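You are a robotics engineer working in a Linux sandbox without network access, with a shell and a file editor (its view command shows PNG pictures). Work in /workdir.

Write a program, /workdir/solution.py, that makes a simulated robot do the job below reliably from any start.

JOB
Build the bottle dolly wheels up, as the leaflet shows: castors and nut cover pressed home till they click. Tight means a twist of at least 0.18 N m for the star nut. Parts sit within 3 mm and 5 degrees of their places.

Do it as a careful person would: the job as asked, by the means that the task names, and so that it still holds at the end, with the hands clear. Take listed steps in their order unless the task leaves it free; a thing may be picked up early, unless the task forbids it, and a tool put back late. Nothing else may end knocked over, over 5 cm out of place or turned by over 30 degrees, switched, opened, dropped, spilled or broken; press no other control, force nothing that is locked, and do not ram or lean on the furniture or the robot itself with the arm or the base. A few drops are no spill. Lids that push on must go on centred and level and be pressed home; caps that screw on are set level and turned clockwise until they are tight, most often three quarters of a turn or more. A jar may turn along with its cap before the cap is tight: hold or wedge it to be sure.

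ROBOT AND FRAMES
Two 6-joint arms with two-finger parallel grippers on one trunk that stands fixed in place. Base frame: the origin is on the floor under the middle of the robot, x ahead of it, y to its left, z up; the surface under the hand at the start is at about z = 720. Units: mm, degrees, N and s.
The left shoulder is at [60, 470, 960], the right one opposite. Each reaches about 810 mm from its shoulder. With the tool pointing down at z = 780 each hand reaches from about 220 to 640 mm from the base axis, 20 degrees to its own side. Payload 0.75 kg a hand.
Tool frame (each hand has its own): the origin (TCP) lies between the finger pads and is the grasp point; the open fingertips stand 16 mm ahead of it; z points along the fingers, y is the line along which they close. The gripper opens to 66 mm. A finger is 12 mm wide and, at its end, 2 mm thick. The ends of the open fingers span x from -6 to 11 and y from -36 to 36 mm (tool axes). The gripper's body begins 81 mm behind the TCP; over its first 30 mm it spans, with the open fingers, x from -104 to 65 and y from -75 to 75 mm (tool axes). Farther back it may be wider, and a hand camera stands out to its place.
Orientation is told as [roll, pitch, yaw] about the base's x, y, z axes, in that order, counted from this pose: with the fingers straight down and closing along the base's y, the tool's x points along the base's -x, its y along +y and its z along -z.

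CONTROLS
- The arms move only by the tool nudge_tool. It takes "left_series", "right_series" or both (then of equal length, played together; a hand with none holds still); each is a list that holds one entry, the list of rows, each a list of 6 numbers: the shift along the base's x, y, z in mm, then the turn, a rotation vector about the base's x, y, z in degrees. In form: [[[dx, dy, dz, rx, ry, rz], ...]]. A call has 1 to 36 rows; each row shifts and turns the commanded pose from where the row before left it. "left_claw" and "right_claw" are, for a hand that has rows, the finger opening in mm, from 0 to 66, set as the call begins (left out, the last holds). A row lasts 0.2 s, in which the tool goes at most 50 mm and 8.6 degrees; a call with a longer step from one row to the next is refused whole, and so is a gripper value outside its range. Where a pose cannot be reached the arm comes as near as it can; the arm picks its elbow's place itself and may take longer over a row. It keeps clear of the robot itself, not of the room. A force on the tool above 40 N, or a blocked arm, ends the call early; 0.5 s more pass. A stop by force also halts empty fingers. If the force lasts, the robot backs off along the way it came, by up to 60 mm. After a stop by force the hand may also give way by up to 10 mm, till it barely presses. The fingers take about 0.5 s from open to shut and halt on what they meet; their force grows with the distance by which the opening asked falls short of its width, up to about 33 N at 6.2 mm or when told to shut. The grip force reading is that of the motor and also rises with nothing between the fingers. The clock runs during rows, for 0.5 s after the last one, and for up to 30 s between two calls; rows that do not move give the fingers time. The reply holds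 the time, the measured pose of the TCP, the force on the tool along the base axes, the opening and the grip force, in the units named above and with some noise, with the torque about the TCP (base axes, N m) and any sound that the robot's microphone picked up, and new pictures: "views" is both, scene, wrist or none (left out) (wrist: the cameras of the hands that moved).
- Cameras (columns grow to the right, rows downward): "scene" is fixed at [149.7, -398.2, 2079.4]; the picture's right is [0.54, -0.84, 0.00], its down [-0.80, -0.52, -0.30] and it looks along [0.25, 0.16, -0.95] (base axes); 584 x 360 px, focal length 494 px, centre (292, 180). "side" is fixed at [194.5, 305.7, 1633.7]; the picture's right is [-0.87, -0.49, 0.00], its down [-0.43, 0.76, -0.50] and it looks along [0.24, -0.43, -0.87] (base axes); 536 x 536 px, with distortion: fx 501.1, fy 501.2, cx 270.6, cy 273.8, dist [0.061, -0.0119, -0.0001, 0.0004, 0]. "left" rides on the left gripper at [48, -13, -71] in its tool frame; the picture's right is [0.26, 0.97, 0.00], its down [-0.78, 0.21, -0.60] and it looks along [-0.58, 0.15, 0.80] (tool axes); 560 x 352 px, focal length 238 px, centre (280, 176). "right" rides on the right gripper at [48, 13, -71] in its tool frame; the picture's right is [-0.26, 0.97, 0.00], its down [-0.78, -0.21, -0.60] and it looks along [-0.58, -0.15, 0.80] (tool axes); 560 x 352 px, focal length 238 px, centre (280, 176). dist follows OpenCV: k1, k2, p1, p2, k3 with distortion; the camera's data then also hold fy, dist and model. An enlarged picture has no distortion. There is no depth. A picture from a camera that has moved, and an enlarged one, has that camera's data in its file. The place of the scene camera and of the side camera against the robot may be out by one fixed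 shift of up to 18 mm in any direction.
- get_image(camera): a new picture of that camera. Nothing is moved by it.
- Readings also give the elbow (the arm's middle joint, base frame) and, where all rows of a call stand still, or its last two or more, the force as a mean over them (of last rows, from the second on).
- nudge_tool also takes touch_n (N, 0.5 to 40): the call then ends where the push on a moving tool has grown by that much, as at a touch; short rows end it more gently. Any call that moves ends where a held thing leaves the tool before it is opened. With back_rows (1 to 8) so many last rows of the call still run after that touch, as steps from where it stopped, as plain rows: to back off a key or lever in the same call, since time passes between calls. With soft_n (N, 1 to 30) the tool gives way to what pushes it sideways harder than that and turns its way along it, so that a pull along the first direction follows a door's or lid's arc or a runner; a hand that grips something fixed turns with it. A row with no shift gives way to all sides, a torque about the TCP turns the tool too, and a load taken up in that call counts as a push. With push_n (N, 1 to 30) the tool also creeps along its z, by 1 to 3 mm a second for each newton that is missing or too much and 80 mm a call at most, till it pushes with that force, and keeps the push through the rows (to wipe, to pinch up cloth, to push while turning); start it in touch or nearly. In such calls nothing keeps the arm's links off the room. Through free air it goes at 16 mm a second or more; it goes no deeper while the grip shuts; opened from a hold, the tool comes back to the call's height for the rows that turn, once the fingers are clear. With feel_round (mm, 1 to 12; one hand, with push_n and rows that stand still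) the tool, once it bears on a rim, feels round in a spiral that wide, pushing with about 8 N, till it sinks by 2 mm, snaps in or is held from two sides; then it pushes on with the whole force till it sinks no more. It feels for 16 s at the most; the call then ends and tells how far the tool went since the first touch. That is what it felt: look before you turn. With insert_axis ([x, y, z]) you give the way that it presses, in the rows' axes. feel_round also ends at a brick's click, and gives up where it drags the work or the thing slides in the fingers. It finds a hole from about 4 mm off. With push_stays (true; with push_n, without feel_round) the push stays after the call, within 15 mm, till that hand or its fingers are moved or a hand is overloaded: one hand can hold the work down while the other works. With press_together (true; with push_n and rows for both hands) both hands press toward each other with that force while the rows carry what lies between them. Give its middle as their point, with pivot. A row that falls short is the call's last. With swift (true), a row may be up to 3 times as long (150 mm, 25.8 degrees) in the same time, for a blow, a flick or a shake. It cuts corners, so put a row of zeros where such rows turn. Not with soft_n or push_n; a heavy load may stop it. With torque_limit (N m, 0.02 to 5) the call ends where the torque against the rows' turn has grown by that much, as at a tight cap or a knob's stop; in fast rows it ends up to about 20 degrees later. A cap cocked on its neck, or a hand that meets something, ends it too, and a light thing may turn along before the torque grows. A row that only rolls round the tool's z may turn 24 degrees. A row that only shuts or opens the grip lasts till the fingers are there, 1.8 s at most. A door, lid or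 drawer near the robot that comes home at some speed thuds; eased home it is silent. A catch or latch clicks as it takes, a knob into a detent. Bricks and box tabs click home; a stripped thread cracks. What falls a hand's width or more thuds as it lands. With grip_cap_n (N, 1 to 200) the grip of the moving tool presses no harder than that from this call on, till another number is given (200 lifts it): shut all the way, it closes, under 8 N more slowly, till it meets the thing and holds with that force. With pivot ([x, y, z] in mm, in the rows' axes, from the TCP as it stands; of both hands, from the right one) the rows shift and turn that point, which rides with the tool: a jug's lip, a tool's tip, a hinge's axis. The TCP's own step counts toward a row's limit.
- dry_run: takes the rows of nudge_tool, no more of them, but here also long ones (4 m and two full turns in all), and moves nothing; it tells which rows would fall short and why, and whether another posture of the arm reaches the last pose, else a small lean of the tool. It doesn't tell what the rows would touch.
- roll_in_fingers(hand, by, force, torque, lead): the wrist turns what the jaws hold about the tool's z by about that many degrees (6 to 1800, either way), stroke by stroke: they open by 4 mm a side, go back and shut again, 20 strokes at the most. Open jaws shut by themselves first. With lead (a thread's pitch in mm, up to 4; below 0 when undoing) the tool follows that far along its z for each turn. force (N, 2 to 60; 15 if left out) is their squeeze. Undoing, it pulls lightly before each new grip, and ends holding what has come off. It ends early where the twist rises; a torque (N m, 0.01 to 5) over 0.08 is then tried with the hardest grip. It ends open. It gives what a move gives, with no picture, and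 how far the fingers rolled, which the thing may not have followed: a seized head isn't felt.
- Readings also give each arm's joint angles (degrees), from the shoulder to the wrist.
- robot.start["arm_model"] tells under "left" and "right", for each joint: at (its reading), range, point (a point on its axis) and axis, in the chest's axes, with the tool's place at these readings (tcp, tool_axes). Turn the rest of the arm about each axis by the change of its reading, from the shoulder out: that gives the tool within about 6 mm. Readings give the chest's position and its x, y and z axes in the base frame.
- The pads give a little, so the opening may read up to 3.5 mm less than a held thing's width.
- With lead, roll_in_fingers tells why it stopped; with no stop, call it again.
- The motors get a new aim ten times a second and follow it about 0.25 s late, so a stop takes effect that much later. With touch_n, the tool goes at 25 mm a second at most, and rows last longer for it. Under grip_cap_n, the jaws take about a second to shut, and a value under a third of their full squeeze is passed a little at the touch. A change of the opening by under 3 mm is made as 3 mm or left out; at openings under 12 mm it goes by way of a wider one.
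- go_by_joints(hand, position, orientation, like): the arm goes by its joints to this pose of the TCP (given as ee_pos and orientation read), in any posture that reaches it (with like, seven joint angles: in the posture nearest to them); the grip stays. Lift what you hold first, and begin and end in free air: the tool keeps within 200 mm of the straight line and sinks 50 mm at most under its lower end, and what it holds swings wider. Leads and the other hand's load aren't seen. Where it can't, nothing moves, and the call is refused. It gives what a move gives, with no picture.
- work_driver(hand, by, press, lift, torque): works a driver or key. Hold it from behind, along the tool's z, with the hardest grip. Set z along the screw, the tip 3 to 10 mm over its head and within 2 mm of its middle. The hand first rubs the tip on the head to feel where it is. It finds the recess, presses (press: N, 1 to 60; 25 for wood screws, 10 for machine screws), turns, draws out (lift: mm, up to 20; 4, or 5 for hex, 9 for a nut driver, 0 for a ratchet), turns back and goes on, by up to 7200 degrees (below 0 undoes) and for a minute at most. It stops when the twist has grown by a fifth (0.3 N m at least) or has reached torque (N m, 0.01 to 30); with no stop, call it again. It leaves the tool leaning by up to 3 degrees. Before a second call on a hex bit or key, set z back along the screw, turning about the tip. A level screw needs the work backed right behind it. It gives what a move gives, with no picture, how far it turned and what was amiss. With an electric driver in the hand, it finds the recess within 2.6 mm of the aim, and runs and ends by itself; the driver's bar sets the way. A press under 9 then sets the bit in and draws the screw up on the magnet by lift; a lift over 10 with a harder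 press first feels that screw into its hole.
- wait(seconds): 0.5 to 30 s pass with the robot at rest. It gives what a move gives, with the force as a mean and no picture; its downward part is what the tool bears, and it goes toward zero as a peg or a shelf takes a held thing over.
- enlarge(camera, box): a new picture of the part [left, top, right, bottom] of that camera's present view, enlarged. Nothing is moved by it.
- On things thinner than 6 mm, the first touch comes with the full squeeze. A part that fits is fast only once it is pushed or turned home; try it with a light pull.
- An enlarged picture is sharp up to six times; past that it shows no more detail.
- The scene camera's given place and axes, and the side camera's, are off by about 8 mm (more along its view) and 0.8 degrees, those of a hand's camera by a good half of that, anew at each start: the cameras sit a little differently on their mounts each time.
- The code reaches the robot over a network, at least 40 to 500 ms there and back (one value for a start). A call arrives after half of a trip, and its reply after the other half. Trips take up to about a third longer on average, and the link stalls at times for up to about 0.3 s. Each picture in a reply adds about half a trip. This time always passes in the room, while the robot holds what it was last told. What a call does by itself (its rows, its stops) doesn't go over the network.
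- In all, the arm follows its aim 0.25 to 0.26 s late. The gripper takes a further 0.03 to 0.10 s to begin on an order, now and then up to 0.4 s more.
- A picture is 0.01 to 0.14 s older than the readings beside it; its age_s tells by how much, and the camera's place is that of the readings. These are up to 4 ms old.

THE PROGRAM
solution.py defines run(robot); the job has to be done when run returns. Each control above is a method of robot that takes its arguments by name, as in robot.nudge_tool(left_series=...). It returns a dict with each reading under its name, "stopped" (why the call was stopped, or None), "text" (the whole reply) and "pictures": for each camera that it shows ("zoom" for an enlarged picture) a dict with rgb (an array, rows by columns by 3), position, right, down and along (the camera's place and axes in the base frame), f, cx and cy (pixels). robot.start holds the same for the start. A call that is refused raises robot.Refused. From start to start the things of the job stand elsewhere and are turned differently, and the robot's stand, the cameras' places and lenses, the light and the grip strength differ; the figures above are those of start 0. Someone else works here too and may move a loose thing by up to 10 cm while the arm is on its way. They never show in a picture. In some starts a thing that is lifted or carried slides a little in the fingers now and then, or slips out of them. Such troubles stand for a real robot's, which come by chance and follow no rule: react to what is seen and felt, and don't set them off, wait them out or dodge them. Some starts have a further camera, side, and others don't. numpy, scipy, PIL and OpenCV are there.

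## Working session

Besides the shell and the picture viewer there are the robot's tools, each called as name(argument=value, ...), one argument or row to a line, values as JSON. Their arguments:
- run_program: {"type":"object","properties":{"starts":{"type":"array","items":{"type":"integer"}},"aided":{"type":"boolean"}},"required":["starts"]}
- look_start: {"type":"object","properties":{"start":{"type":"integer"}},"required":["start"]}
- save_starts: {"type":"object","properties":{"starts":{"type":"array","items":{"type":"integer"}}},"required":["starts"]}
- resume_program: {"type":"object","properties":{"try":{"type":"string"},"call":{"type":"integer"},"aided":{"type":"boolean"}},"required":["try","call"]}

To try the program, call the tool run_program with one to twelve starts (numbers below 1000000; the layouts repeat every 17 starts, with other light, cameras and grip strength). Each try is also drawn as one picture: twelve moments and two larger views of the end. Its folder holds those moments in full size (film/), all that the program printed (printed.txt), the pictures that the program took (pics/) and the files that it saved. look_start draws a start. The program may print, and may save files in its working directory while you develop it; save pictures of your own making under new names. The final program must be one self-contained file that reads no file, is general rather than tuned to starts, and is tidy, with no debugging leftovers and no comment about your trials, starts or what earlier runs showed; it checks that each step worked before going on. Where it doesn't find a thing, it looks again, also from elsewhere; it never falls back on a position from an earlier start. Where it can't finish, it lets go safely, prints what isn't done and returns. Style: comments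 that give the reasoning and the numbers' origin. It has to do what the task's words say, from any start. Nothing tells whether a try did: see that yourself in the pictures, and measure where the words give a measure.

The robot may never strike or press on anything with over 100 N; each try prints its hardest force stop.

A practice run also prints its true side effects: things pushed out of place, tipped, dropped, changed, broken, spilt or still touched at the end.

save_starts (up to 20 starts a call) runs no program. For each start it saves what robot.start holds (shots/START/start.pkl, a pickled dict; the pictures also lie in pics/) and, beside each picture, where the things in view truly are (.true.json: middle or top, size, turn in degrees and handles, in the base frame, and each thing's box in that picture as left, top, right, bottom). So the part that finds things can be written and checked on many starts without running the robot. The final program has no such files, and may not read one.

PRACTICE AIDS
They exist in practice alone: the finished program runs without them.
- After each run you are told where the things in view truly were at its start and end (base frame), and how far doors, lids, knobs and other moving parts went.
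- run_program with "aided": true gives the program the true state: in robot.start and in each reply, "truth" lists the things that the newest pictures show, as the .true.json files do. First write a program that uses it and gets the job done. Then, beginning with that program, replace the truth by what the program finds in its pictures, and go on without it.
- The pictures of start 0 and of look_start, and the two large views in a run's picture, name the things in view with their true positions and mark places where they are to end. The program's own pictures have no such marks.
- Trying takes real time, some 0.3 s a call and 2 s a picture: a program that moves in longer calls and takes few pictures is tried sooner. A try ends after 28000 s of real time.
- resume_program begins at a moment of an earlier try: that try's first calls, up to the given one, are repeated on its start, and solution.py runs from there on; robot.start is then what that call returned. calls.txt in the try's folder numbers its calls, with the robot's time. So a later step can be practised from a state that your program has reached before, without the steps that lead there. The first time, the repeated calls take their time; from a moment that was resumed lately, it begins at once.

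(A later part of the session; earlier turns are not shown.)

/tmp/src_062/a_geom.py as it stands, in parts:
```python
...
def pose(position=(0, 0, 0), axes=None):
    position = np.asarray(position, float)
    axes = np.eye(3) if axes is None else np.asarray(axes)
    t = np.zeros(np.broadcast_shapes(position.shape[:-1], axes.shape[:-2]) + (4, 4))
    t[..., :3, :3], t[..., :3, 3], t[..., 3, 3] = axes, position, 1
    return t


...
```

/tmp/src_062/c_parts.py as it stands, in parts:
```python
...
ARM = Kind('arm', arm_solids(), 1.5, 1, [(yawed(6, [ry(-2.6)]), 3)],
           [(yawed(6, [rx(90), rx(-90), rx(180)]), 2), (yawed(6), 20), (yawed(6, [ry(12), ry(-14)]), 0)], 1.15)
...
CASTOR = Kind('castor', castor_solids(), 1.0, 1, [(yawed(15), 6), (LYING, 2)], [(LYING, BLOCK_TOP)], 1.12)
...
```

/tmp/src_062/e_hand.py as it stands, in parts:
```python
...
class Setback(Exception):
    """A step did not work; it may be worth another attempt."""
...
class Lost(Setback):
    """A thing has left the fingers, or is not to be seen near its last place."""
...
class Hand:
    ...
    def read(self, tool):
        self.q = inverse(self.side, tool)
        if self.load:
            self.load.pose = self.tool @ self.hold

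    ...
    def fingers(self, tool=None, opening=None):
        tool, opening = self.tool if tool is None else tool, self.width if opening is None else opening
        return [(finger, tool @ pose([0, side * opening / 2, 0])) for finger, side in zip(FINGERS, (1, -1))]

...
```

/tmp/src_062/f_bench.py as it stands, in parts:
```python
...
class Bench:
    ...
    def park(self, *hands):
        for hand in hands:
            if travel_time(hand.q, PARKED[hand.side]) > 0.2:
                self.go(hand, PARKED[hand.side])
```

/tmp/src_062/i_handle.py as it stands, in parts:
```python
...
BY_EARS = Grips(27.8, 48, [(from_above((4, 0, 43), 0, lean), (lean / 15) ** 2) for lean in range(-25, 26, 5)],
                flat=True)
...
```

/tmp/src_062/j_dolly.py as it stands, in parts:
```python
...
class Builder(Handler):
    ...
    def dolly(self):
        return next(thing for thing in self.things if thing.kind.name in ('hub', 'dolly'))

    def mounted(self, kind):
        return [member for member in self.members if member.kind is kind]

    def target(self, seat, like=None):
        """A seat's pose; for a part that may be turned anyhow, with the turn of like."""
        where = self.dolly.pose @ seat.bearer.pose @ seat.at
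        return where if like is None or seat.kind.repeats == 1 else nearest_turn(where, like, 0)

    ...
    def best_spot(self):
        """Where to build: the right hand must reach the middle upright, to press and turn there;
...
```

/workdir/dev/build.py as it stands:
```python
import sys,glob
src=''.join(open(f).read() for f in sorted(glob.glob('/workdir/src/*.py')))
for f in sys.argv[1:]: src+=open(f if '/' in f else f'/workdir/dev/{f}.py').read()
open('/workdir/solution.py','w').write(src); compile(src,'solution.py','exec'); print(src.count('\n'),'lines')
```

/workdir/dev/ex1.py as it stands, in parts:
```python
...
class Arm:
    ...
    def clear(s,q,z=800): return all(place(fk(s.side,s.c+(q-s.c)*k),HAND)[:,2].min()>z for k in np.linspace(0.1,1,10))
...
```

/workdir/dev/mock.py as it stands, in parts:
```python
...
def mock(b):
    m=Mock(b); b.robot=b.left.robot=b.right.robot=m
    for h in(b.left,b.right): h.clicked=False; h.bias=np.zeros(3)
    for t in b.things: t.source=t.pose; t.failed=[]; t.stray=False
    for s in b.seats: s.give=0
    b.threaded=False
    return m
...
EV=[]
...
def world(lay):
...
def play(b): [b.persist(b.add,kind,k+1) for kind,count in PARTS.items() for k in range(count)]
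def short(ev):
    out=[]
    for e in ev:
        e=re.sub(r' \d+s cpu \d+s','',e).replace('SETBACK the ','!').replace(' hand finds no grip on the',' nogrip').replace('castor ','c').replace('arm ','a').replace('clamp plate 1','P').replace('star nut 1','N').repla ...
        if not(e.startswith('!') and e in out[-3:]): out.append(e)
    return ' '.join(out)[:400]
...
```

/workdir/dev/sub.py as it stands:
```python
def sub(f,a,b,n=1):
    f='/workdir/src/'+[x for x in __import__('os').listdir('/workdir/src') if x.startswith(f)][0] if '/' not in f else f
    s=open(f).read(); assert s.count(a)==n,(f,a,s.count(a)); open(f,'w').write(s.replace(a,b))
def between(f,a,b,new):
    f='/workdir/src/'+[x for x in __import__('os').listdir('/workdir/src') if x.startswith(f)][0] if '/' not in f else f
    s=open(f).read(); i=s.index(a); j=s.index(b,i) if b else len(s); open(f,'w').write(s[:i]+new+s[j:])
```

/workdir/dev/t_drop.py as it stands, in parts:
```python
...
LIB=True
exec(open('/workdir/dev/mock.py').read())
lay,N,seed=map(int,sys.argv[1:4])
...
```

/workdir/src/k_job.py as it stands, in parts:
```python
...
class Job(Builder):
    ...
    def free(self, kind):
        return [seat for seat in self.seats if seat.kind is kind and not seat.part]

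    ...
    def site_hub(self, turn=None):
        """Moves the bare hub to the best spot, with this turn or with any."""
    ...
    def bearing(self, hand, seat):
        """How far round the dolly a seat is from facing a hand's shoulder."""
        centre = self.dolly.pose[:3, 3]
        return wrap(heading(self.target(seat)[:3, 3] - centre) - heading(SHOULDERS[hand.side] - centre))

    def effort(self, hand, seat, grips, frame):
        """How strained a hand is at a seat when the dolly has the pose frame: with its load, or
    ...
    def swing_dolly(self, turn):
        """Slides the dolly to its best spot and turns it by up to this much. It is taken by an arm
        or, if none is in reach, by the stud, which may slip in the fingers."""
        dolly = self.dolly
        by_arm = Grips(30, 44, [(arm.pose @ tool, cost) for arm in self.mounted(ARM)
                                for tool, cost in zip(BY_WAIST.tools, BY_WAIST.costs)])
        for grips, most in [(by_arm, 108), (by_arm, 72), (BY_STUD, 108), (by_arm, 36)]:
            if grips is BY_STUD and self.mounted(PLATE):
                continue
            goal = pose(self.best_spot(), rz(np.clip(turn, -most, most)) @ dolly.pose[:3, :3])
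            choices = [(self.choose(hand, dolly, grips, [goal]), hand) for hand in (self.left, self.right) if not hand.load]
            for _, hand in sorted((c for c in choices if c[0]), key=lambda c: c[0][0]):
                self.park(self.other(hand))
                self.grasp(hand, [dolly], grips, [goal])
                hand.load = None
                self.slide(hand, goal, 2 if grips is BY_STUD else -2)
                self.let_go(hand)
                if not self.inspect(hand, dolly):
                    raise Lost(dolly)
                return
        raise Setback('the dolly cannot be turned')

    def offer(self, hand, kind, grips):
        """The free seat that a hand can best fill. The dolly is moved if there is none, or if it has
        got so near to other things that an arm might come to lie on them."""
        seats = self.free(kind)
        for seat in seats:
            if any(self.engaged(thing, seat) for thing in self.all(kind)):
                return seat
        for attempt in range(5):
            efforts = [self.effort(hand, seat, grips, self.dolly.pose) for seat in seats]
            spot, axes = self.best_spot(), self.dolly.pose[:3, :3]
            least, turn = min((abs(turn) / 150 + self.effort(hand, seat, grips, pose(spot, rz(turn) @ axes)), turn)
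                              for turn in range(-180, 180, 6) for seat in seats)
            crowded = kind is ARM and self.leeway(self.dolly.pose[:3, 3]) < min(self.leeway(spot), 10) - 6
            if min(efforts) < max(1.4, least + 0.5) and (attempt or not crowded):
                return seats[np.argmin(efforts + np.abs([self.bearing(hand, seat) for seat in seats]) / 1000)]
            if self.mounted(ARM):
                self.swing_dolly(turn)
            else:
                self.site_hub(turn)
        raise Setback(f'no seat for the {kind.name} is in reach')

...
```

```bash
cd /workdir && cat > dev/t45.py <<'E'
LIB=True
exec(open('/workdir/dev/mock.py').read())
b,m=world(int(sys.argv[1])); EV.clear()
_sw=Job.swing_dolly
def sw(self,turn):
    h=self.left if self.left.load else self.right
    print('swing',turn,'dolly',self.dolly.pose[:3,3].round(),'spot',self.best_spot(),'castors',len(self.mounted(CASTOR)),'load',[bool(x.load) for x in(self.left,self.right)],
      [np.round(self.effort(h,s,BY_EARS,self.dolly.pose),2) for s in self.free(CASTOR)],[self.target(s)[:3,3].round() for s in self.free(CASTOR)])
    return _sw(self,turn)
Job.swing_dolly=sw
try: play(b)
except Exception as e: print(repr(e))
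print(short(EV))
E
OMP_NUM_THREADS=1 python3 dev/t45.py 202 2>&1 | cut -c1-250 | head -20
```

```text
swing -60 dolly [370. -10. 720.] spot [370. -10. 720.] castors 2 load [False, False] [np.float64(inf), np.float64(inf), np.float64(3.6)] [array([503.,  25., 729.]), array([378., 127., 729.]), array([242.,  40., 729.])]
swing 12 dolly [370. -10. 720.] spot [370. -10. 720.] castors 4 load [True, False] [np.float64(3.05)] [array([493.,  52., 729.])]
swing 12 dolly [370. -10. 720.] spot [370. -10. 720.] castors 4 load [True, False] [np.float64(3.05)] [array([493.,  52., 729.])]
swing 12 dolly [370. -10. 720.] spot [370. -10. 720.] castors 4 load [True, False] [np.float64(3.05)] [array([493.,  52., 729.])]
swing 12 dolly [370. -10. 720.] spot [370. -10. 720.] castors 4 load [True, False] [np.float64(3.05)] [array([493.,  52., 729.])]
swing 12 dolly [370. -10. 720.] spot [370. -10. 720.] castors 4 load [True, False] [np.float64(3.05)] [array([493.,  52., 729.])]
Setback('the dolly cannot be turned')
a1 a2 a3 a4 !left nogrip arm BN move left a5 P N C c1 c2 sw c3 HO c4 move right HO sw !dolly cannot be turned sw sw sw !dolly cannot be turned sw
```

```bash
cd /workdir && cat src/i_handle.py
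```

```text
# ---------------------------------------------------------------------------------------------
# Picking up and putting down.
# ---------------------------------------------------------------------------------------------

class Grips:
    """Ways to hold a part: the tool's poses in the part's frame and what each costs, with the
    part's width between the fingers and their opening on the way there. Flat faces can only slide
    and turn between the pads."""

    def __init__(self, girth, opening, choices, flat=False):
        self.girth, self.opening, self.flat = girth, opening, flat
        self.tools, self.costs = (np.array(column) for column in zip(*choices))

    def bite(self):
        """The space that the fingertips sweep as they close."""
        return Shape([(box((-6, 6), (-self.opening / 2, self.opening / 2), (8, 16)), 'dark')], spacing=1.0)

    def only(self, choices):
        return Grips(self.girth, self.opening, choices, self.flat)


def backed(tool, distance):
    return tool @ pose([0, 0, -distance])


def from_above(point, turn, lean=0, roll=0):
    """With lean below 0 the fingers point away from the camera's side."""
    return pose(point, rz(turn) @ ry(lean) @ rx(roll) @ DOWN_AXES)


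def by_the_middle(heights, turns, leans, rolls=(0,)):
    """Grips with the fingertips, which stand 16 mm ahead of the tool's point, at the first of these
    heights or, for want of room, at a later one."""
    return [(backed(from_above((0, 0, height + 5 + abs(lean) / 14), turn, lean, roll), 11),
             (lean / 15) ** 2 + (roll / 6) ** 2 + 1.5 * k)
            for k, height in enumerate(heights) for turn in turns for lean in leans for roll in rolls]


BY_STUD = Grips(13, 40, by_the_middle((30,), range(0, 360, 15), range(-40, 41, 8)))
BY_BOSS = Grips(37.4, 56, by_the_middle((6,), range(0, 360, 15), range(-30, 31, 6)))
BY_FLANGE = Grips(45, 60, by_the_middle((2, 5, 7.5), range(0, 360, 12), range(-48, 49, 6), (0, -8, 8)))
UPRIGHT = Grips(45, 62, by_the_middle((1,), range(0, 360, 5), (0,)))
BY_RIM = Grips(28, 42, by_the_middle((2, 4.5), range(0, 360, 15), range(-36, 37, 6)))
BY_SIDES = Grips(30, 44, [(from_above((x, 0, 23), 180, lean), (lean / 20) ** 2 + (x + 5) / 30)
                          for x in (-5, 7, 20) for lean in range(-30, 11, 5)], flat=True)
BY_WAIST = Grips(30, 44, [(from_above((0, 0, 23), turn, lean), (lean / 20) ** 2)
                          for turn in (0, 180) for lean in range(-30, 31, 10)])
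# Leaning across an arm holds it by its edges, which will do for carrying it.
ANYHOW = Grips(30, 48, [(from_above((x, 0, 23 + 0.3 * abs(roll)), turn, lean, roll),
                         (lean / 25) ** 2 + (roll / 10) ** 2 + abs(x) / 25)
                        for x in (-25, 0, 25) for turn in (0, 180) for lean in range(-40, 41, 10)
                        for roll in range(-36, 37, 6)])
# The wheel is on the far side from the camera, which would else see nothing of the fork.
BY_EARS = Grips(27.8, 48, [(from_above((4, 0, 43), 0, lean), (lean / 15) ** 2) for lean in range(-25, 26, 5)],
                flat=True)
# The gripper leans away from the wheel, if at all, to leave room there for the other hand.
BY_STEM = Grips(11, 28, [(pose((0, 0, 5), rz(around) @ ry(90)) @ backed(from_above((0, 0, 0), turn, side * lean), short),
                          (lean / 20) ** 2 + (short - 5) / 5)
                         for around in range(0, 360, 10) for turn, side in ((0, 1), (180, -1))
                         for lean in (0, 15, 30) for short in (5, 9, 12)])
BY_WHEEL = Grips(40, 51, [(pose(AXLE, rx(side * 90)) @ backed(from_above((0, 0, 0), turn + aside, lean, roll), short),
                           1 + (short - 10) / 4 + (roll / 15) ** 2 + (aside / 60) ** 2)
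                          for side in (1, -1) for turn in (90, 270) for aside in range(-60, 61, 15)
                          for lean in range(-45, 46, 15) for roll in (-12, 0, 12) for short in (10, 14)])
# These only do for carrying a fallen castor: on the ears, on the fork's edges and across the wheel.
ROUGH = [Grips(27.8, 40, [(pose(point, ry(around)) @ backed(from_above((0, 0, 0), turn), short), (short - 5) / 6)
                          for point in ((3, 0, 36), AXLE) for around in range(-135, 136, 15)
                          for turn in (0, 180) for short in (5, 11)]),
         Grips(25.8, 38, [(pose((0.8, 0, 25), rx(side * 90) @ ry(around)) @ backed(from_above((0, 0, 0), turn, lean), short),
                           (short - 10) / 5 + (around / 20) ** 2)
                          for side in (1, -1) for around in (-20, 0, 20) for turn in (90, 270)
                          for lean in range(-45, 46, 15) for short in (10, 16, 22)]),
         BY_WHEEL]
# For pressing with the fingertips, which stand TIP_GAP over the part: on the cover's top, and astride
# the wheel so that it cannot roll away.
TIP_GAP = 5.0
ON_TOP = {COVER: Grips(14, 14, [(from_above((0, 0, 26 + TIP_GAP), turn), 0) for turn in range(0, 360, 15)]),
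          CASTOR: Grips(18, 18, [(from_above((AXLE[0], 0, 86 + TIP_GAP), turn), 0) for turn in (90, 270)])}
# The ways in which a thing may be moved out of a corner, and how far: a finger's thickness and some room.
COMPASS, NUDGE = rz(np.arange(30, 361, 30))[:, :, 0], 18.0


class Handler(Surveyor):
    def clear_at(self, hand, tool, openings, ignore=(), extra=()):
        """The room for the gripper at a pose and on its way in."""
        obstacles = self.obstacles(hand, ignore) + list(extra)
        return min(self.gap(hand.fingers(backed(tool, back), opening) + hand.body(hand.joints(backed(tool, back))),
                            obstacles, 6) for back, opening in itertools.product((0, 15, 35), openings))

    def choose(self, hand, thing, grips, targets=None):
        """The best of these grips on a thing with which it can be taken to one of the targets
        (poses for the thing), as (cost, tool in the thing's frame); None if there is none."""
        tools = thing.pose @ grips.tools
        costs = (grips.costs + hand.strain(tools) + hand.strain(backed(tools, 55))
                 + 0.1 * travel_time(hand.joints(tools), hand.q) + (angle_between(tools[:, :3, 2], -UP) / 45) ** 4)
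        # A quick test against the table and the robot's deck spares most of the full ones.
        body = np.vstack([place(at, thinned(shape.skin, 150)) for shape, at in hand.fingers(pose(), grips.opening) + [(PALM, pose())]])
        points = body @ np.swapaxes(tools[:, :3, :3], 1, 2) + tools[:, None, :3, 3]
        inside = [((points > solid.min(0)) & (points < solid.max(0))).all(2) for solid in ROBOT_DECK.corners]
        costs[np.any(inside + [points[..., 2] < TABLE], (0, 2))] = np.inf
        for failed in thing.failed:
            costs += 3 * np.exp(-np.sum((grips.tools - failed) ** 2 * [4, 4, 4, 0.01], (1, 2)))
        if targets is not None:
            ends = np.array(targets)[None] @ grips.tools[:, None]
            later = (hand.strain(ends) + hand.strain(shifted(ends, 50 * UP))
                     + 0.1 * travel_time(hand.joints(ends), hand.joints(tools)[:, None]))
            costs = costs + later.min(1)
        obstacles, best = self.obstacles(hand), None
        trays = [(tray.shape, tray.pose) for tray in self.all(TRAY) + self.all(RACK)]
        for k in cheapest(costs, 400):
            if best and costs[k] > best[0]:
                break
            # A tray's thin rim must not get between the fingers, which would take the tray along.
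            room = self.gap([(grips.bite, tools[k])], trays, 4)
            if room <= 1 or self.gap(hand.fingers(tools[k], grips.opening) + [(PALM, tools[k])], obstacles, 2) <= 1:
                continue
            room = min(room, self.clear_at(hand, tools[k], [grips.opening]),
                       self.clear_at(hand, tools[k], [grips.girth], [thing]))
            cost = costs[k] + (4 - min(room, 4)) ** 2 / 3
            if room > 1 and (best is None or cost < best[0]) and (targets is None or any(
                    self.clear_at(hand, ends[k, j], [grips.girth + 12], [thing]) > 1 for j in cheapest(later[k], 6))):
                best = cost, grips.tools[k]
        return best

    def usable(self, hand, thing, grips):
        """Those of the grips that a hand can take on a thing as it lies, if any, with their costs there."""
        choices = [self.choose(hand, thing, grips.only([one])) for one in zip(grips.tools, grips.costs)]
        choices = [choice for choice in choices if choice]
        return grips.only([(tool, cost - min(c for c, _ in choices)) for cost, tool in choices]) if choices else grips

    def reach_for(self, hand, thing, grips, grip):
        """Brings the open fingers round a thing, after a last look at it from just before."""
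        skin = place(inv(grip), thing.shape.skin)
        mouth = max(20 - skin[(np.abs(skin[:, :2]) < [14, 40]).all(1), 2].min(), 3)
        self.go(hand, hand.joints(backed(thing.pose @ grip, max(55, mouth + 10))), 2, grips.opening)
        before = thing.pose
        if not self.locate(hand, thing):
            raise Lost(thing)
        if np.linalg.norm(offset(thing.pose, before, grip[:3, 3]) / [8, 8, 8, 8, 8, 8]) > 1:
            raise Setback(f'the {thing.kind.name} was not where it had been')
        tool, hand.clicked = thing.pose @ grip, False
        step = hand.line_up(tool, tool[:3, 2], mouth, within=1.0)
        free = hand.force
        hand.check(hand.shift(step))
        miss = tool[:3, 3] - hand.tool[:3, 3]
        if np.linalg.norm(miss) > 4.5 and (free - hand.force) @ tool[:3, 2] < 4:  # only friction held it back
            hand.check(hand.shift(miss))
            miss = tool[:3, 3] - hand.tool[:3, 3]
        if np.linalg.norm(miss) > 6:
            hand.shift(-tool[:3, 2] * mouth)
            raise Setback(f'the fingers did not get round the {thing.kind.name}')
        if miss @ tool[:3, 2] > 1:
            hand.check(hand.shift(tool[:3, 2] * (miss @ tool[:3, 2])))

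    def close_on(self, hand, thing, grips, grip):
        hold = inv(hand.tool) @ thing.pose
        hand.grip(0)
        if not -5 < hand.width - grips.girth < 6:
            hand.grip(grips.opening)
            hand.shift(-hand.tool[:3, 2] * 40)
            raise Setback(f'the fingers did not get hold of the {thing.kind.name}')
        hand.load, hand.girth, hand.grips, hand.meant = thing, hand.width, grips, grip
        hand.hold = hand.squared(hold)

    def measure_hold(self, hand):
        """Finds how the load sits in the fingers, which shift it as they close and may let it slide.
        As it must be there, a lower bar will do: the dark parts show few edges from so near, and
        glare may hide the colour."""
        thing, picture, flat = hand.load, hand.picture(hand.load.surround(6)), hand.grips.flat
        hold = hand.squared(hand.hold) if flat else hand.hold
        doubt = np.kron(np.eye(2), hand.tool[:3, :3]) * ((4, 0.7, 4, 1, 5, 0.8) if flat else (3, 3, 3, 4, 4, 4))
        slips = [[np.zeros(6)], np.vstack([np.eye(6), -np.eye(6)])[::2] * [7, 7, 7, 12, 12, 12]]
        best, spread = Sighting(thing.pose), doubt @ doubt.T
        for steps in slips:
            guesses, capture = [hand.tool @ moved(hold, step, inv(hold)[:3, 3]) for step in steps], 4
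            if hand.grips is BY_EARS:
                guesses, capture = [castor_from_behind(picture, guesses, spread)], 0
            if hand.grips is BY_WHEEL:  # the fork swings freely about the axle
                guesses += [guesses[0] @ pose(AXLE, ry(turn)) @ pose(-AXLE) for turn in range(12, 360, 12)]
            best = max(best, self.examine(picture, thing.shape, guesses, spread, thing, capture),
                       key=lambda sighting: sighting.score - 0.02 * (sighting is not best))
            if best.edges > 0.66 or steps is not slips[0] and best.edges > 0.58:
                break
        found = best.edges + max(best.colour, 0.5) / 4 > 0.68
        if found:
            thing.pose, hand.hold = best.pose, inv(hand.tool) @ best.pose
        return found

    def grasp(self, hand, things, grips, targets=None):
        """Looks at whichever of the things is the easiest to take to one of the targets, and shuts
        the fingers on it."""
        for thing in things[:1] if len(things) == 1 else self.by_ease(hand, things, grips, targets):
            if not self.inspect(hand, thing):
                raise Lost(thing)
            choice = self.choose(hand, thing, grips, targets)
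            if choice:
                thing.source = thing.pose
                thing.failed.append(choice[1])
                self.reach_for(hand, thing, grips, choice[1])
                self.close_on(hand, thing, grips, choice[1])
                thing.failed.clear()
                return
        raise NoGrip(f'the {hand.side} hand finds no grip on the {things[0].kind.name}')

    def by_ease(self, hand, things, grips, targets):
        choices = [(self.choose(hand, thing, grips, targets), thing) for thing in things]
        return [thing for _, thing in sorted((c for c in choices if c[0]), key=lambda c: c[0][0] - 9 * c[1].stray)]

    def lift(self, hand, height=40):
        """Lifts the load straight up, and then if need be out from under the robot's deck."""
        start = hand.tool
        ends = [hand.joints(shifted(start, (ahead, 0, height))) for ahead in (0, 20, 40)]
        deck = [self.gap([(hand.load.shape, hand.tool_at(q) @ hand.hold)], [(ROBOT_DECK, pose())], 12) for q in ends]
        hand.follow(hand.straight(shifted(start, min(height, 24) * UP), 8) + [ends[np.argmax(deck)]], pace=10, rest=1)
        self.measure_hold(hand)

    def let_go(self, hand, back=45):
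        before = hand.tool
        hand.relax()
        if hand.load in self.things and np.linalg.norm((hand.tool - before)[:3, 3]) > 10:
            raise Setback(f'the {hand.load.kind.name} has come off its support')
        opening, hand.load = hand.girth + 16, None
        hand.grip(opening)
        hand.follow(hand.straight(backed(hand.tool, back), 10), pace=15, rest=1)

    def meeting(self, giver, taker, grips):
        """Where the giver should hold its load, and by which of the grips the taker should get it
        there. Both hands point down as far as they can, and keep low in case it falls."""
        aloft = pose(2 * TABLE * UP)  # whether the fingers miss each other does not depend on where they meet
        holding = giver.fingers(aloft @ inv(giver.hold)) + [(PALM, aloft @ inv(giver.hold))]
        rooms = np.array([self.gap(taker.fingers(tool, grips.opening) + taker.fingers(tool, grips.girth) + [(PALM, tool)],
                                   holding, 4) for tool in aloft @ grips.tools])
        fares = grips.costs + np.where(rooms > 0.5, (4 - rooms) ** 2 / 3, np.inf)
        places = box(range(270, 480, 50), range(-160, 161, 40), range(810, 980, 40))
        turns, options = Rotation.random(4000, random_state=0).as_matrix(), []
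        for j in cheapest(fares, 3):
            pointing = np.array([inv(giver.hold)[:3, 2], grips.tools[j, :3, 2]])
            poses = pose(places[:, None], turns[((turns @ pointing.T)[:, 2] < -0.35).all(1)]).reshape(-1, 4, 4)
            tools, takes = poses @ inv(giver.hold), poses @ grips.tools[j]
            costs = (fares[j] + (poses[:, 2, 3] - TABLE) / 120 + giver.strain(tools) + giver.strain(backed(tools, 45))
                     + taker.strain(takes) + taker.strain(backed(takes, 80)))
            options += [(costs[k], giver.joints(tools[k]), takes[k], grips.tools[j]) for k in cheapest(costs, 400)]
        for _, q, take, grip in sorted(options, key=lambda option: option[0]):
            if (self.room(giver, q) >= ROOM and self.room(taker, taker.joints(take), grips.opening) >= ROOM
                    and self.clear_at(taker, take, [grips.opening], [giver.load], giver.body(q)) > 4):
                return q, grip
        raise Setback('the hands cannot meet')

    def hand_over(self, giver, grips, target):
        """Passes the load to the other hand, by one of the grips with which that gets to the target."""
        taker, thing, ends = self.other(giver), giver.load, target @ grips.tools
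        later = 2 * (taker.strain(ends) + taker.strain(shifted(ends, 50 * UP)))
        for _ in range(3):
            self.park(taker)
            posture, grip = self.meeting(giver, taker, grips.only(zip(grips.tools, grips.costs + later)))
            self.go(giver, posture, 2)
            # The arms may disagree by some mm up here, so the taker goes by its own looks.
            self.go(taker, taker.joints(backed(thing.pose @ grip, 75)), 2, grips.opening)
            if not self.locate(taker, thing):
                giver.grip(0)
                giver.check(True)
                raise Setback(f'the {thing.kind.name} is not to be seen in the {giver.side} hand')
            take = thing.pose @ grip  # it may hang so that the hands have to meet otherwise
            if (max(taker.strain(take), taker.strain(backed(take, 75))) < 1.2
                    and self.clear_at(taker, take, [grips.opening], [thing]) > 0):
                break
        self.reach_for(taker, thing, grips, grip)
        self.close_on(taker, thing, grips, grip)
        giver.load = None
        self.let_go(giver)
        self.park(giver)

    def put_down(self, hand, targets):
        """Sets the load on the table or a tray, at the handiest of the targets."""
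        thing, tools = hand.load, np.reshape(targets, (-1, 4, 4)) @ inv(hand.hold)
        costs = hand.strain(tools) + hand.strain(shifted(tools, 40 * UP)) + 0.1 * travel_time(hand.joints(tools), hand.q)
        best = next((k for k in cheapest(costs, 40) if self.clear_at(hand, tools[k], [hand.girth + 12]) > -2), None)
        if best is None:
            raise Setback(f'there is no room to put down the {thing.kind.name}')
        self.go(hand, hand.joints(shifted(tools[best], 30 * UP)))
        step = hand.line_up(shifted(tools[best], -3 * UP), -UP, 9, within=2.0)
        if hand.force[2] < HELD_UP:  # else it has touched down already
            hand.check(hand.shift(step, pace=3))
        self.let_go(hand)
        thing.pose = pose([*thing.pose[:2, 3], targets[best][2, 3]], targets[best][:3, :3])

    def drag(self, hand, thing, grips):
        """With the fingertips on its top, draws a thing out of a corner to where it can be gripped."""
        start, tips, options = thing.pose, ON_TOP[thing.kind], []
        for way in COMPASS:
            thing.pose = shifted(start, NUDGE * way)
            options += [(choice[0], tuple(way)) for choice in [self.choose(hand, thing, grips)] if choice]
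        thing.pose = start
        choice = self.choose(hand, thing, tips)
        if not options or not choice:
            raise NoGrip(f'the {thing.kind.name} cannot be got at')
        self.reach_for(hand, thing, tips, choice[1])
        hand.shift(-TIP_GAP * UP, pace=2.5)
        tool, step = hand.tool, NUDGE * np.array(min(options)[1])
        hand.check(hand.press([shifted(tool, share * step) for share in (0, 0.5, 1)], 6, pace=3))
        thing.pose = shifted(thing.pose, (hand.tool - tool)[:3, 3] * [1, 1, 0])
        hand.relax()
        hand.follow(hand.straight(backed(hand.tool, 40), 10), pace=15, rest=1)

    def shove(self, hand, thing, sorts):
        """With the shut fingertips behind it, pushes a thing to where one of these sorts of grip can
        be had. It must not run into anything else."""
        start, centre, skin, options = thing.pose, thing.centre, place(thing.pose, thing.shape.skin), []
        for way in COMPASS:
            rear = centre + way * ((skin - centre) @ way)[np.abs((skin - centre) @ np.cross(UP, way)) < 8].min()
            tips = Grips(2, 2, [(inv(start) @ backed(from_above(rear - gap * way, heading(way) + turn, lean), 16), gap / 4 + abs(lean) / 10)
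                                for gap in (8, 12, 16) for turn in (-90, 90) for lean in (0, -20, 20)])
            behind, thing.pose = self.choose(hand, thing, tips), shifted(start, NUDGE * way)
            overlap = sum(np.mean(t.shape.depth(place(inv(t.pose), skin + NUDGE * way)) > 3) for t in self.things if t is not thing)
            options += [(behind[0] + choice[0] + 300 * overlap, way, rear, tips, behind[1])
                        for choice in (self.choose(hand, thing, grips) for grips in sorts if behind) if choice]
            thing.pose = start
        if not options:
            raise NoGrip(f'the {thing.kind.name} cannot be got at')
        _, way, rear, tips, grip = min(options, key=lambda option: option[0])
        self.reach_for(hand, thing, tips, grip)
        hand.shift(way * (NUDGE + way @ (rear - place(hand.tool, (0, 0, 16)))), pace=3, touch_n=12)
        hand.shift(-5 * way)
        hand.follow(hand.straight(backed(hand.tool, 50), 10), pace=15, rest=1)
        thing.pose = shifted(thing.pose, NUDGE / 2 * way)  # it turns as it goes

    def pick_up(self, hand, things, grips, targets=None):
        """Picks up one of the things, unless the hand holds one already."""
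        if not hand.load:
            self.park(self.other(hand))
            self.grasp(hand, things, grips, targets)
            self.lift(hand)

    def move(self, hand, things, grips, targets):
        self.pick_up(hand, things, grips, targets)
        self.put_down(hand, targets)
```

```bash
cd /workdir && cat src/f_bench.py
```

```text
# ---------------------------------------------------------------------------------------------
# The bench: what is known to be where, and moving the hands among it.
# ---------------------------------------------------------------------------------------------

PARKED = {'left': np.array([40.0, -25, 115, 0, 80, 0]), 'right': np.array([-40.0, -25, 115, 0, 80, 0])}
ROOM = 20.0  # kept free in travel, where the hand lags and cuts corners


class Thing:
    def __init__(self, kind, where):
        self.kind, self.shape, self.pose = kind, kind.shape, where
        self.source = where  # from where it was last picked up
        self.stray = False  # whether it has fallen or been moved, and may lie in the way
        self.failed = []  # grips that did not work on it
        self.blocked = 0  # how often there was none to be had

    @property
    def centre(self):
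        return place(self.pose, self.shape.centre)

    @property
    def tilt(self):
        return angle_between(self.pose[:3, 2], UP)

    @property
    def at_rest(self):
        """The pose, levelled if the thing can only stand on the table."""
        if self.kind in (TRAY, RACK, HUB) or self.kind.name == 'dolly':
            return pose([*self.pose[:2, 3], TABLE], rz(heading(self.pose[:3, 0])))
        return self.pose

    def surround(self, reach):
        """Points that span the thing and this much round it."""
        corners = box((-reach, reach), (-reach, reach), (0,))
        return (place(self.pose, self.shape.hull)[:, None] + corners).reshape(-1, 3)


def cheapest(costs, count):
    """The indices of the lowest costs, without infinite ones."""
    return np.argsort(costs, None)[:min(count, np.isfinite(costs).sum())]


def travel_time(a, b):
    """Roughly, in seconds: the wrist turns by 42 degrees a second, the big joints by 25."""
    return np.max(np.abs(a - b) / [25, 25, 30, 42, 42, 42], -1)


class Bench:
    def __init__(self, robot):
        self.robot = robot
        self.left, self.right = Hand(robot, 'left'), Hand(robot, 'right')
        self.things = []
        self.wall, self.first_x = None, None  # the leaflet's pose, and how far off the hub was found
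        # Until the parts are known, the hands keep above the tallest: a castor in its block.
        self.floor = TABLE + 78

    def other(self, hand):
        return self.left if hand is self.right else self.right

    def all(self, kind):
        return [thing for thing in self.things if thing.kind is kind]

    def obstacles(self, hand, ignore=()):
        other = self.other(hand)
        fixed = [(ROBOT_DECK, pose())] + ([] if self.wall is None else [(WALL, self.wall)])
        return ([(t.shape, t.pose) for t in self.things if t is not hand.load and t not in ignore]
                + fixed + other.fingers() + other.body(other.q))

    def gap(self, parts, obstacles, limit=ROOM):
        """The least distance of these (shape, pose) pairs from the table and the obstacles."""
        points = np.vstack([place(where, shape.skin) for shape, where in parts])
        limit = min(limit, points[:, 2].min() - self.floor)
        for shape, where in obstacles:
            if any(np.linalg.norm(place(at, part.centre) - place(where, shape.centre))
                   < part.radius + shape.radius + limit for part, at in parts):
                limit = shape.distance(place(inv(where), points), limit)
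        return limit

    def room(self, hand, q, opening=None, ignore=(), loaded=True):
        tool = hand.tool_at(q)
        parts = hand.fingers(tool, opening) + hand.body(q)
        if loaded and hand.load:
            parts.append((hand.load.shape, tool @ hand.hold))
        return self.gap(parts, self.obstacles(hand, ignore))

    def passes(self, hand, stops, opening, room):
        """Whether the way through these postures has so much room, except near its tight ends."""
        path = np.vstack([np.linspace(a, b, int(travel_time(a, b) * 10) + 2)[1:] for a, b in zip(stops, stops[1:])])
        tips = hand.tool_at(path)[:, :3, 3]
        needed = np.full(len(path), room - 0.1)
        for end in (stops[0], stops[-1]):
            away = np.linalg.norm(tips - hand.tool_at(end)[:3, 3], axis=1)
            needed = np.minimum(needed, self.room(hand, end, opening) - 2 + away * room / 100)
        return all(self.room(hand, q, opening) >= least for q, least in zip(path, needed))

    def detours(self, hand, goal):
        def raised(q, height, ahead=0):
            tool = hand.tool_at(q)
            inward = unit((SHOULDERS[hand.side] - tool[:3, 3]) * [1, 1, 0])
            ways = [shifted(tool, height * (UP + share * inward) + [ahead, 0, 0]) for share in (0, 0.3, 0.7)]
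            return [hand.joints(way) for way in ways if np.isfinite(hand.strain(way))][:1]

        yield []
        for height, ahead in ((30, 0), (70, 0), (30, 40), (130, 0), (90, 70), (200, 0)):
            up, down = raised(hand.q, height, ahead), raised(goal, height, ahead)
            yield from (up, down, up + down)
        yield raised(hand.q, 100) + [PARKED[hand.side]] + raised(goal, 100)

    def go(self, hand, goal, rest=0, opening=None):
        """Takes a hand to a posture by the shortest way that is free; slowly, if it is tight."""
        widest = max(hand.width, opening or 0)
        for room, pace in ((ROOM, 45), (ROOM / 3, 15)):
            for stops in self.detours(hand, goal):
                if self.passes(hand, [hand.q, *stops, goal], widest, room):
                    return hand.follow([*stops, goal], pace, rest, opening)
        raise Setback(f'the {hand.side} hand has no free way')

    def park(self, *hands):
        for hand in hands:
            if travel_time(hand.q, PARKED[hand.side]) > 0.2:
                self.go(hand, PARKED[hand.side])
```

```bash
cd /workdir && python3 - <<'E'
exec(open('/workdir/dev/sub.py').read())
sub('k','''        or, if none is in reach, by the stud, which may slip in the fingers."""
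        dolly = self.dolly
''','''        or, if none is in reach, by the stud, which may slip in the fingers. Returns whether a hand
        could get hold of it."""
        dolly = self.dolly
        self.park(*[hand for hand in (self.left, self.right) if hand.load])
''')
sub('k','''                    raise Lost(dolly)
                return
        raise Setback('the dolly cannot be turned')
''','''                    raise Lost(dolly)
                return True
        return False
''')
sub('k','''            if min(efforts) < max(1.4, least + 0.5) and (attempt or not crowded):
                return seats[np.argmin(efforts + np.abs([self.bearing(hand, seat) for seat in seats]) / 1000)]
            if self.mounted(ARM):
                self.swing_dolly(turn)
            else:
                self.site_hub(turn)
''','''            best = seats[np.argmin(efforts + np.abs([self.bearing(hand, seat) for seat in seats]) / 1000)]
            if min(efforts) < max(1.4, least + 0.5) and (attempt or not crowded):
                return best
            if not self.mounted(ARM):
                self.site_hub(turn)
            elif not self.swing_dolly(turn) and np.isfinite(min(efforts)):
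                return best  # strained, but worth a try
''')
E
python3 dev/build.py hooks; OMP_NUM_THREADS=1 python3 dev/t45.py 202 2>&1 | cut -c1-250 | head -20; cat dev/hooks.py | head -80
```

```text
2686 lines
swing -60 dolly [370. -10. 720.] spot [370. -10. 720.] castors 2 load [False, False] [np.float64(inf), np.float64(inf), np.float64(3.6)] [array([503.,  25., 729.]), array([378., 127., 729.]), array([242.,  40., 729.])]
swing 12 dolly [370. -10. 720.] spot [370. -10. 720.] castors 4 load [True, False] [np.float64(3.05)] [array([493.,  52., 729.])]
a1 a2 a3 a4 !left nogrip arm BN move left a5 P N C c1 c2 sw c3 HO c4 move right HO sw c5


# ======================= dev hooks =======================
import pickle,time,os,sys
np.set_printoptions(linewidth=200,suppress=True,precision=2)
_LOG=open('dev.log','w'); _S=dict(n=0,t=0,pic=0,truth=None,keep=[])
def L(*a): print('[%d %.0f]'%(_S['n'],_S['t']),*a,file=_LOG,flush=True)
_print=print
def P(*a): _print(*a); L(*a)
class Spy:
    def __init__(s,robot): s._r=robot; s.start=robot.start; s.Refused=robot.Refused
    def __getattr__(s,name):
        f=getattr(s._r,name)
        def g(**kw):
            assert _S['n']<1700,'dev: too many calls'
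            r=f(**kw); _S['n']+=1; _S['t']=r.get('t',_S['t']); _S['last']=r
            _S['z']=_S.get('z',0)+(name=='enlarge')
            for l in r.get('text','').split('\n'):
                if name not in('enlarge','get_image') and not l.startswith(('left','right','t:','chest')) and l.strip(): L('TEXT',l[:200])
            if name not in('enlarge','get_image'):
                side='left' if 'left_series' in kw or kw.get('hand')=='left' else 'right'
                extra={k:v for k,v in kw.items() if not k.endswith('series')}
                rows=np.array(kw.get(side+'_series',[[[0]*6]])[0])
                L('  ',name[:5],side[0],len(rows),rows.sum(0).round(1),extra or '','->',r.get(side+'_ee_pos'),'F',r.get(side+'_wrist_force'),'M',r.get(side+'_moment'),'w',r.get(side+'_grip_width'),r.get('stopped') or '')
            return r
        return g
def draw(pic,shape,T,col=(255,0,0),im=None):
    if im is None: im=pic.rgb.copy()
    i=shape.visible_edges(place(inv(T),pic.pose[:3,3])); Q=place(T,shape.points[i])
    for u,ok in zip(pic.project(Q),pic.shows(Q)):
        if abs(u).max()<5000 and ok: cv2.circle(im,tuple(np.round(u*16).astype(int)),9,col,-1,cv2.LINE_AA,4)
    return im
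def shot(pic,shape,s,tag):
    os.makedirs('fits',exist_ok=True); _S['pic']+=1
    im=draw(pic,shape,s.pose); txt='%d %s e%.2f w%.2f c%.2f s%.2f'%(_S['n'],tag,s.edges,s.weakest,s.colour,s.seen)
    cv2.putText(im,txt,(4,22),0,0.75,(0,0,0),4);cv2.putText(im,txt,(4,22),0,0.75,(255,255,0),2)
    cv2.imwrite('fits/%03d_%s.jpg'%(_S['pic'],tag.replace(' ','_')),im[...,::-1])
    L('fit#%d'%_S['pic'],tag,'e%.2f w%.2f c%.2f s%.2f'%(s.edges,s.weakest,s.colour,s.seen),place(s.pose,shape.centre).round(1),'yaw %.1f tilt %.1f'%(heading(s.pose[:3,0]),angle_between(s.pose[:3,2],UP)),'px/mm %.1f'%pic.scale(place(s.pose,shape.centre)))
KINDS={k.name:k for k in list(globals().values()) if isinstance(k,Kind)}
def _name(shape): return next((k.name.split()[-1] for k in KINDS.values() if k.shape is shape),'dolly')
_ex=Lookout.examine
def _examine(self,picture,shape,*a,**k):
    s=_ex(self,picture,shape,*a,**k); shot(picture,shape,s,_name(shape)); return s
Lookout.examine=_examine
_pi=Picture.__init__
def _pinit(self,data,camera,blockers=()):
    _pi(self,data,camera,blockers); self.call=_S['n']
    with open('cams.pkl','ab') as f: pickle.dump((_S['n'],_S.get('z',0),camera,[(FINGERS.index(s),w) for s,w in blockers if s in FINGERS]),f)
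Picture.__init__=_pinit
_ca=Calibration.add
def _cadd(self,*a):
    _ca(self,*a)
    if len(self.seen)>=9: L('cal',self.guess,'bias',self.hand.bias,'given',self.hand.given_mount[:3,3],'sd',np.sqrt(np.diag(self.covariance)),'misfit %.2f'%self.misfit)
Calibration.add=_cadd
class _Pk(pickle.Pickler):
    def persistent_id(s,o):
        if isinstance(o,Spy): return 'robot'
        if isinstance(o,Kind) and o.name in KINDS: return 'K'+o.name
        if isinstance(o,Shape): return next(('S'+k.name for k in KINDS.values() if k.shape is o),None)
        if isinstance(o,type) and o.__name__ in globals() and globals()[o.__name__] is o and o.__module__==Spy.__module__: return 'C'+o.__name__
def checkpoint(job,tag):
    with open('ck_%d.pkl'%_S['n'],'wb') as f: _Pk(f).dump((job,{k:_S[k] for k in('n','t','pic')}))
    L('CHECKPOINT',tag,_S['n'])
def restore(robot,path):
    class U(pickle.Unpickler):
        def persistent_load(s,i): return robot if i=='robot' else KINDS[i[1:]] if i[0]=='K' else KINDS[i[1:]].shape if i[0]=='S' else globals()[i[1:]]
    job,st=U(open(path,'rb')).load(); _S.update(st)
    if not hasattr(job,'lens'): job.lens=dict(robot.start['pictures']['scene']) if 'scene' in robot.start.get('pictures',{}) else pickle.load(open('/workdir/shots/%s/start.pkl'%path.split('start')[1].split('/')[0],'rb'))['pictures']['scene']
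    for t in job.things+job.members: t.__dict__.setdefault('failed',[]); t.__dict__.setdefault('stray',False); t.__dict__.setdefault('blocked',0)
    for s in job.seats: s.__dict__.setdefault('give',0.7*(s.kind is ARM))
    for h in(job.left,job.right):
        h.calibrated=True
        if h.side+'_ee_pos' in robot.start: h.take(robot.start)
    return job
def truth(robot):
    return robot.get_image(camera='scene').get('truth') or []
_tk=Builder.track
def _track(self,hand,seat):
    global fit
    f=fit
```

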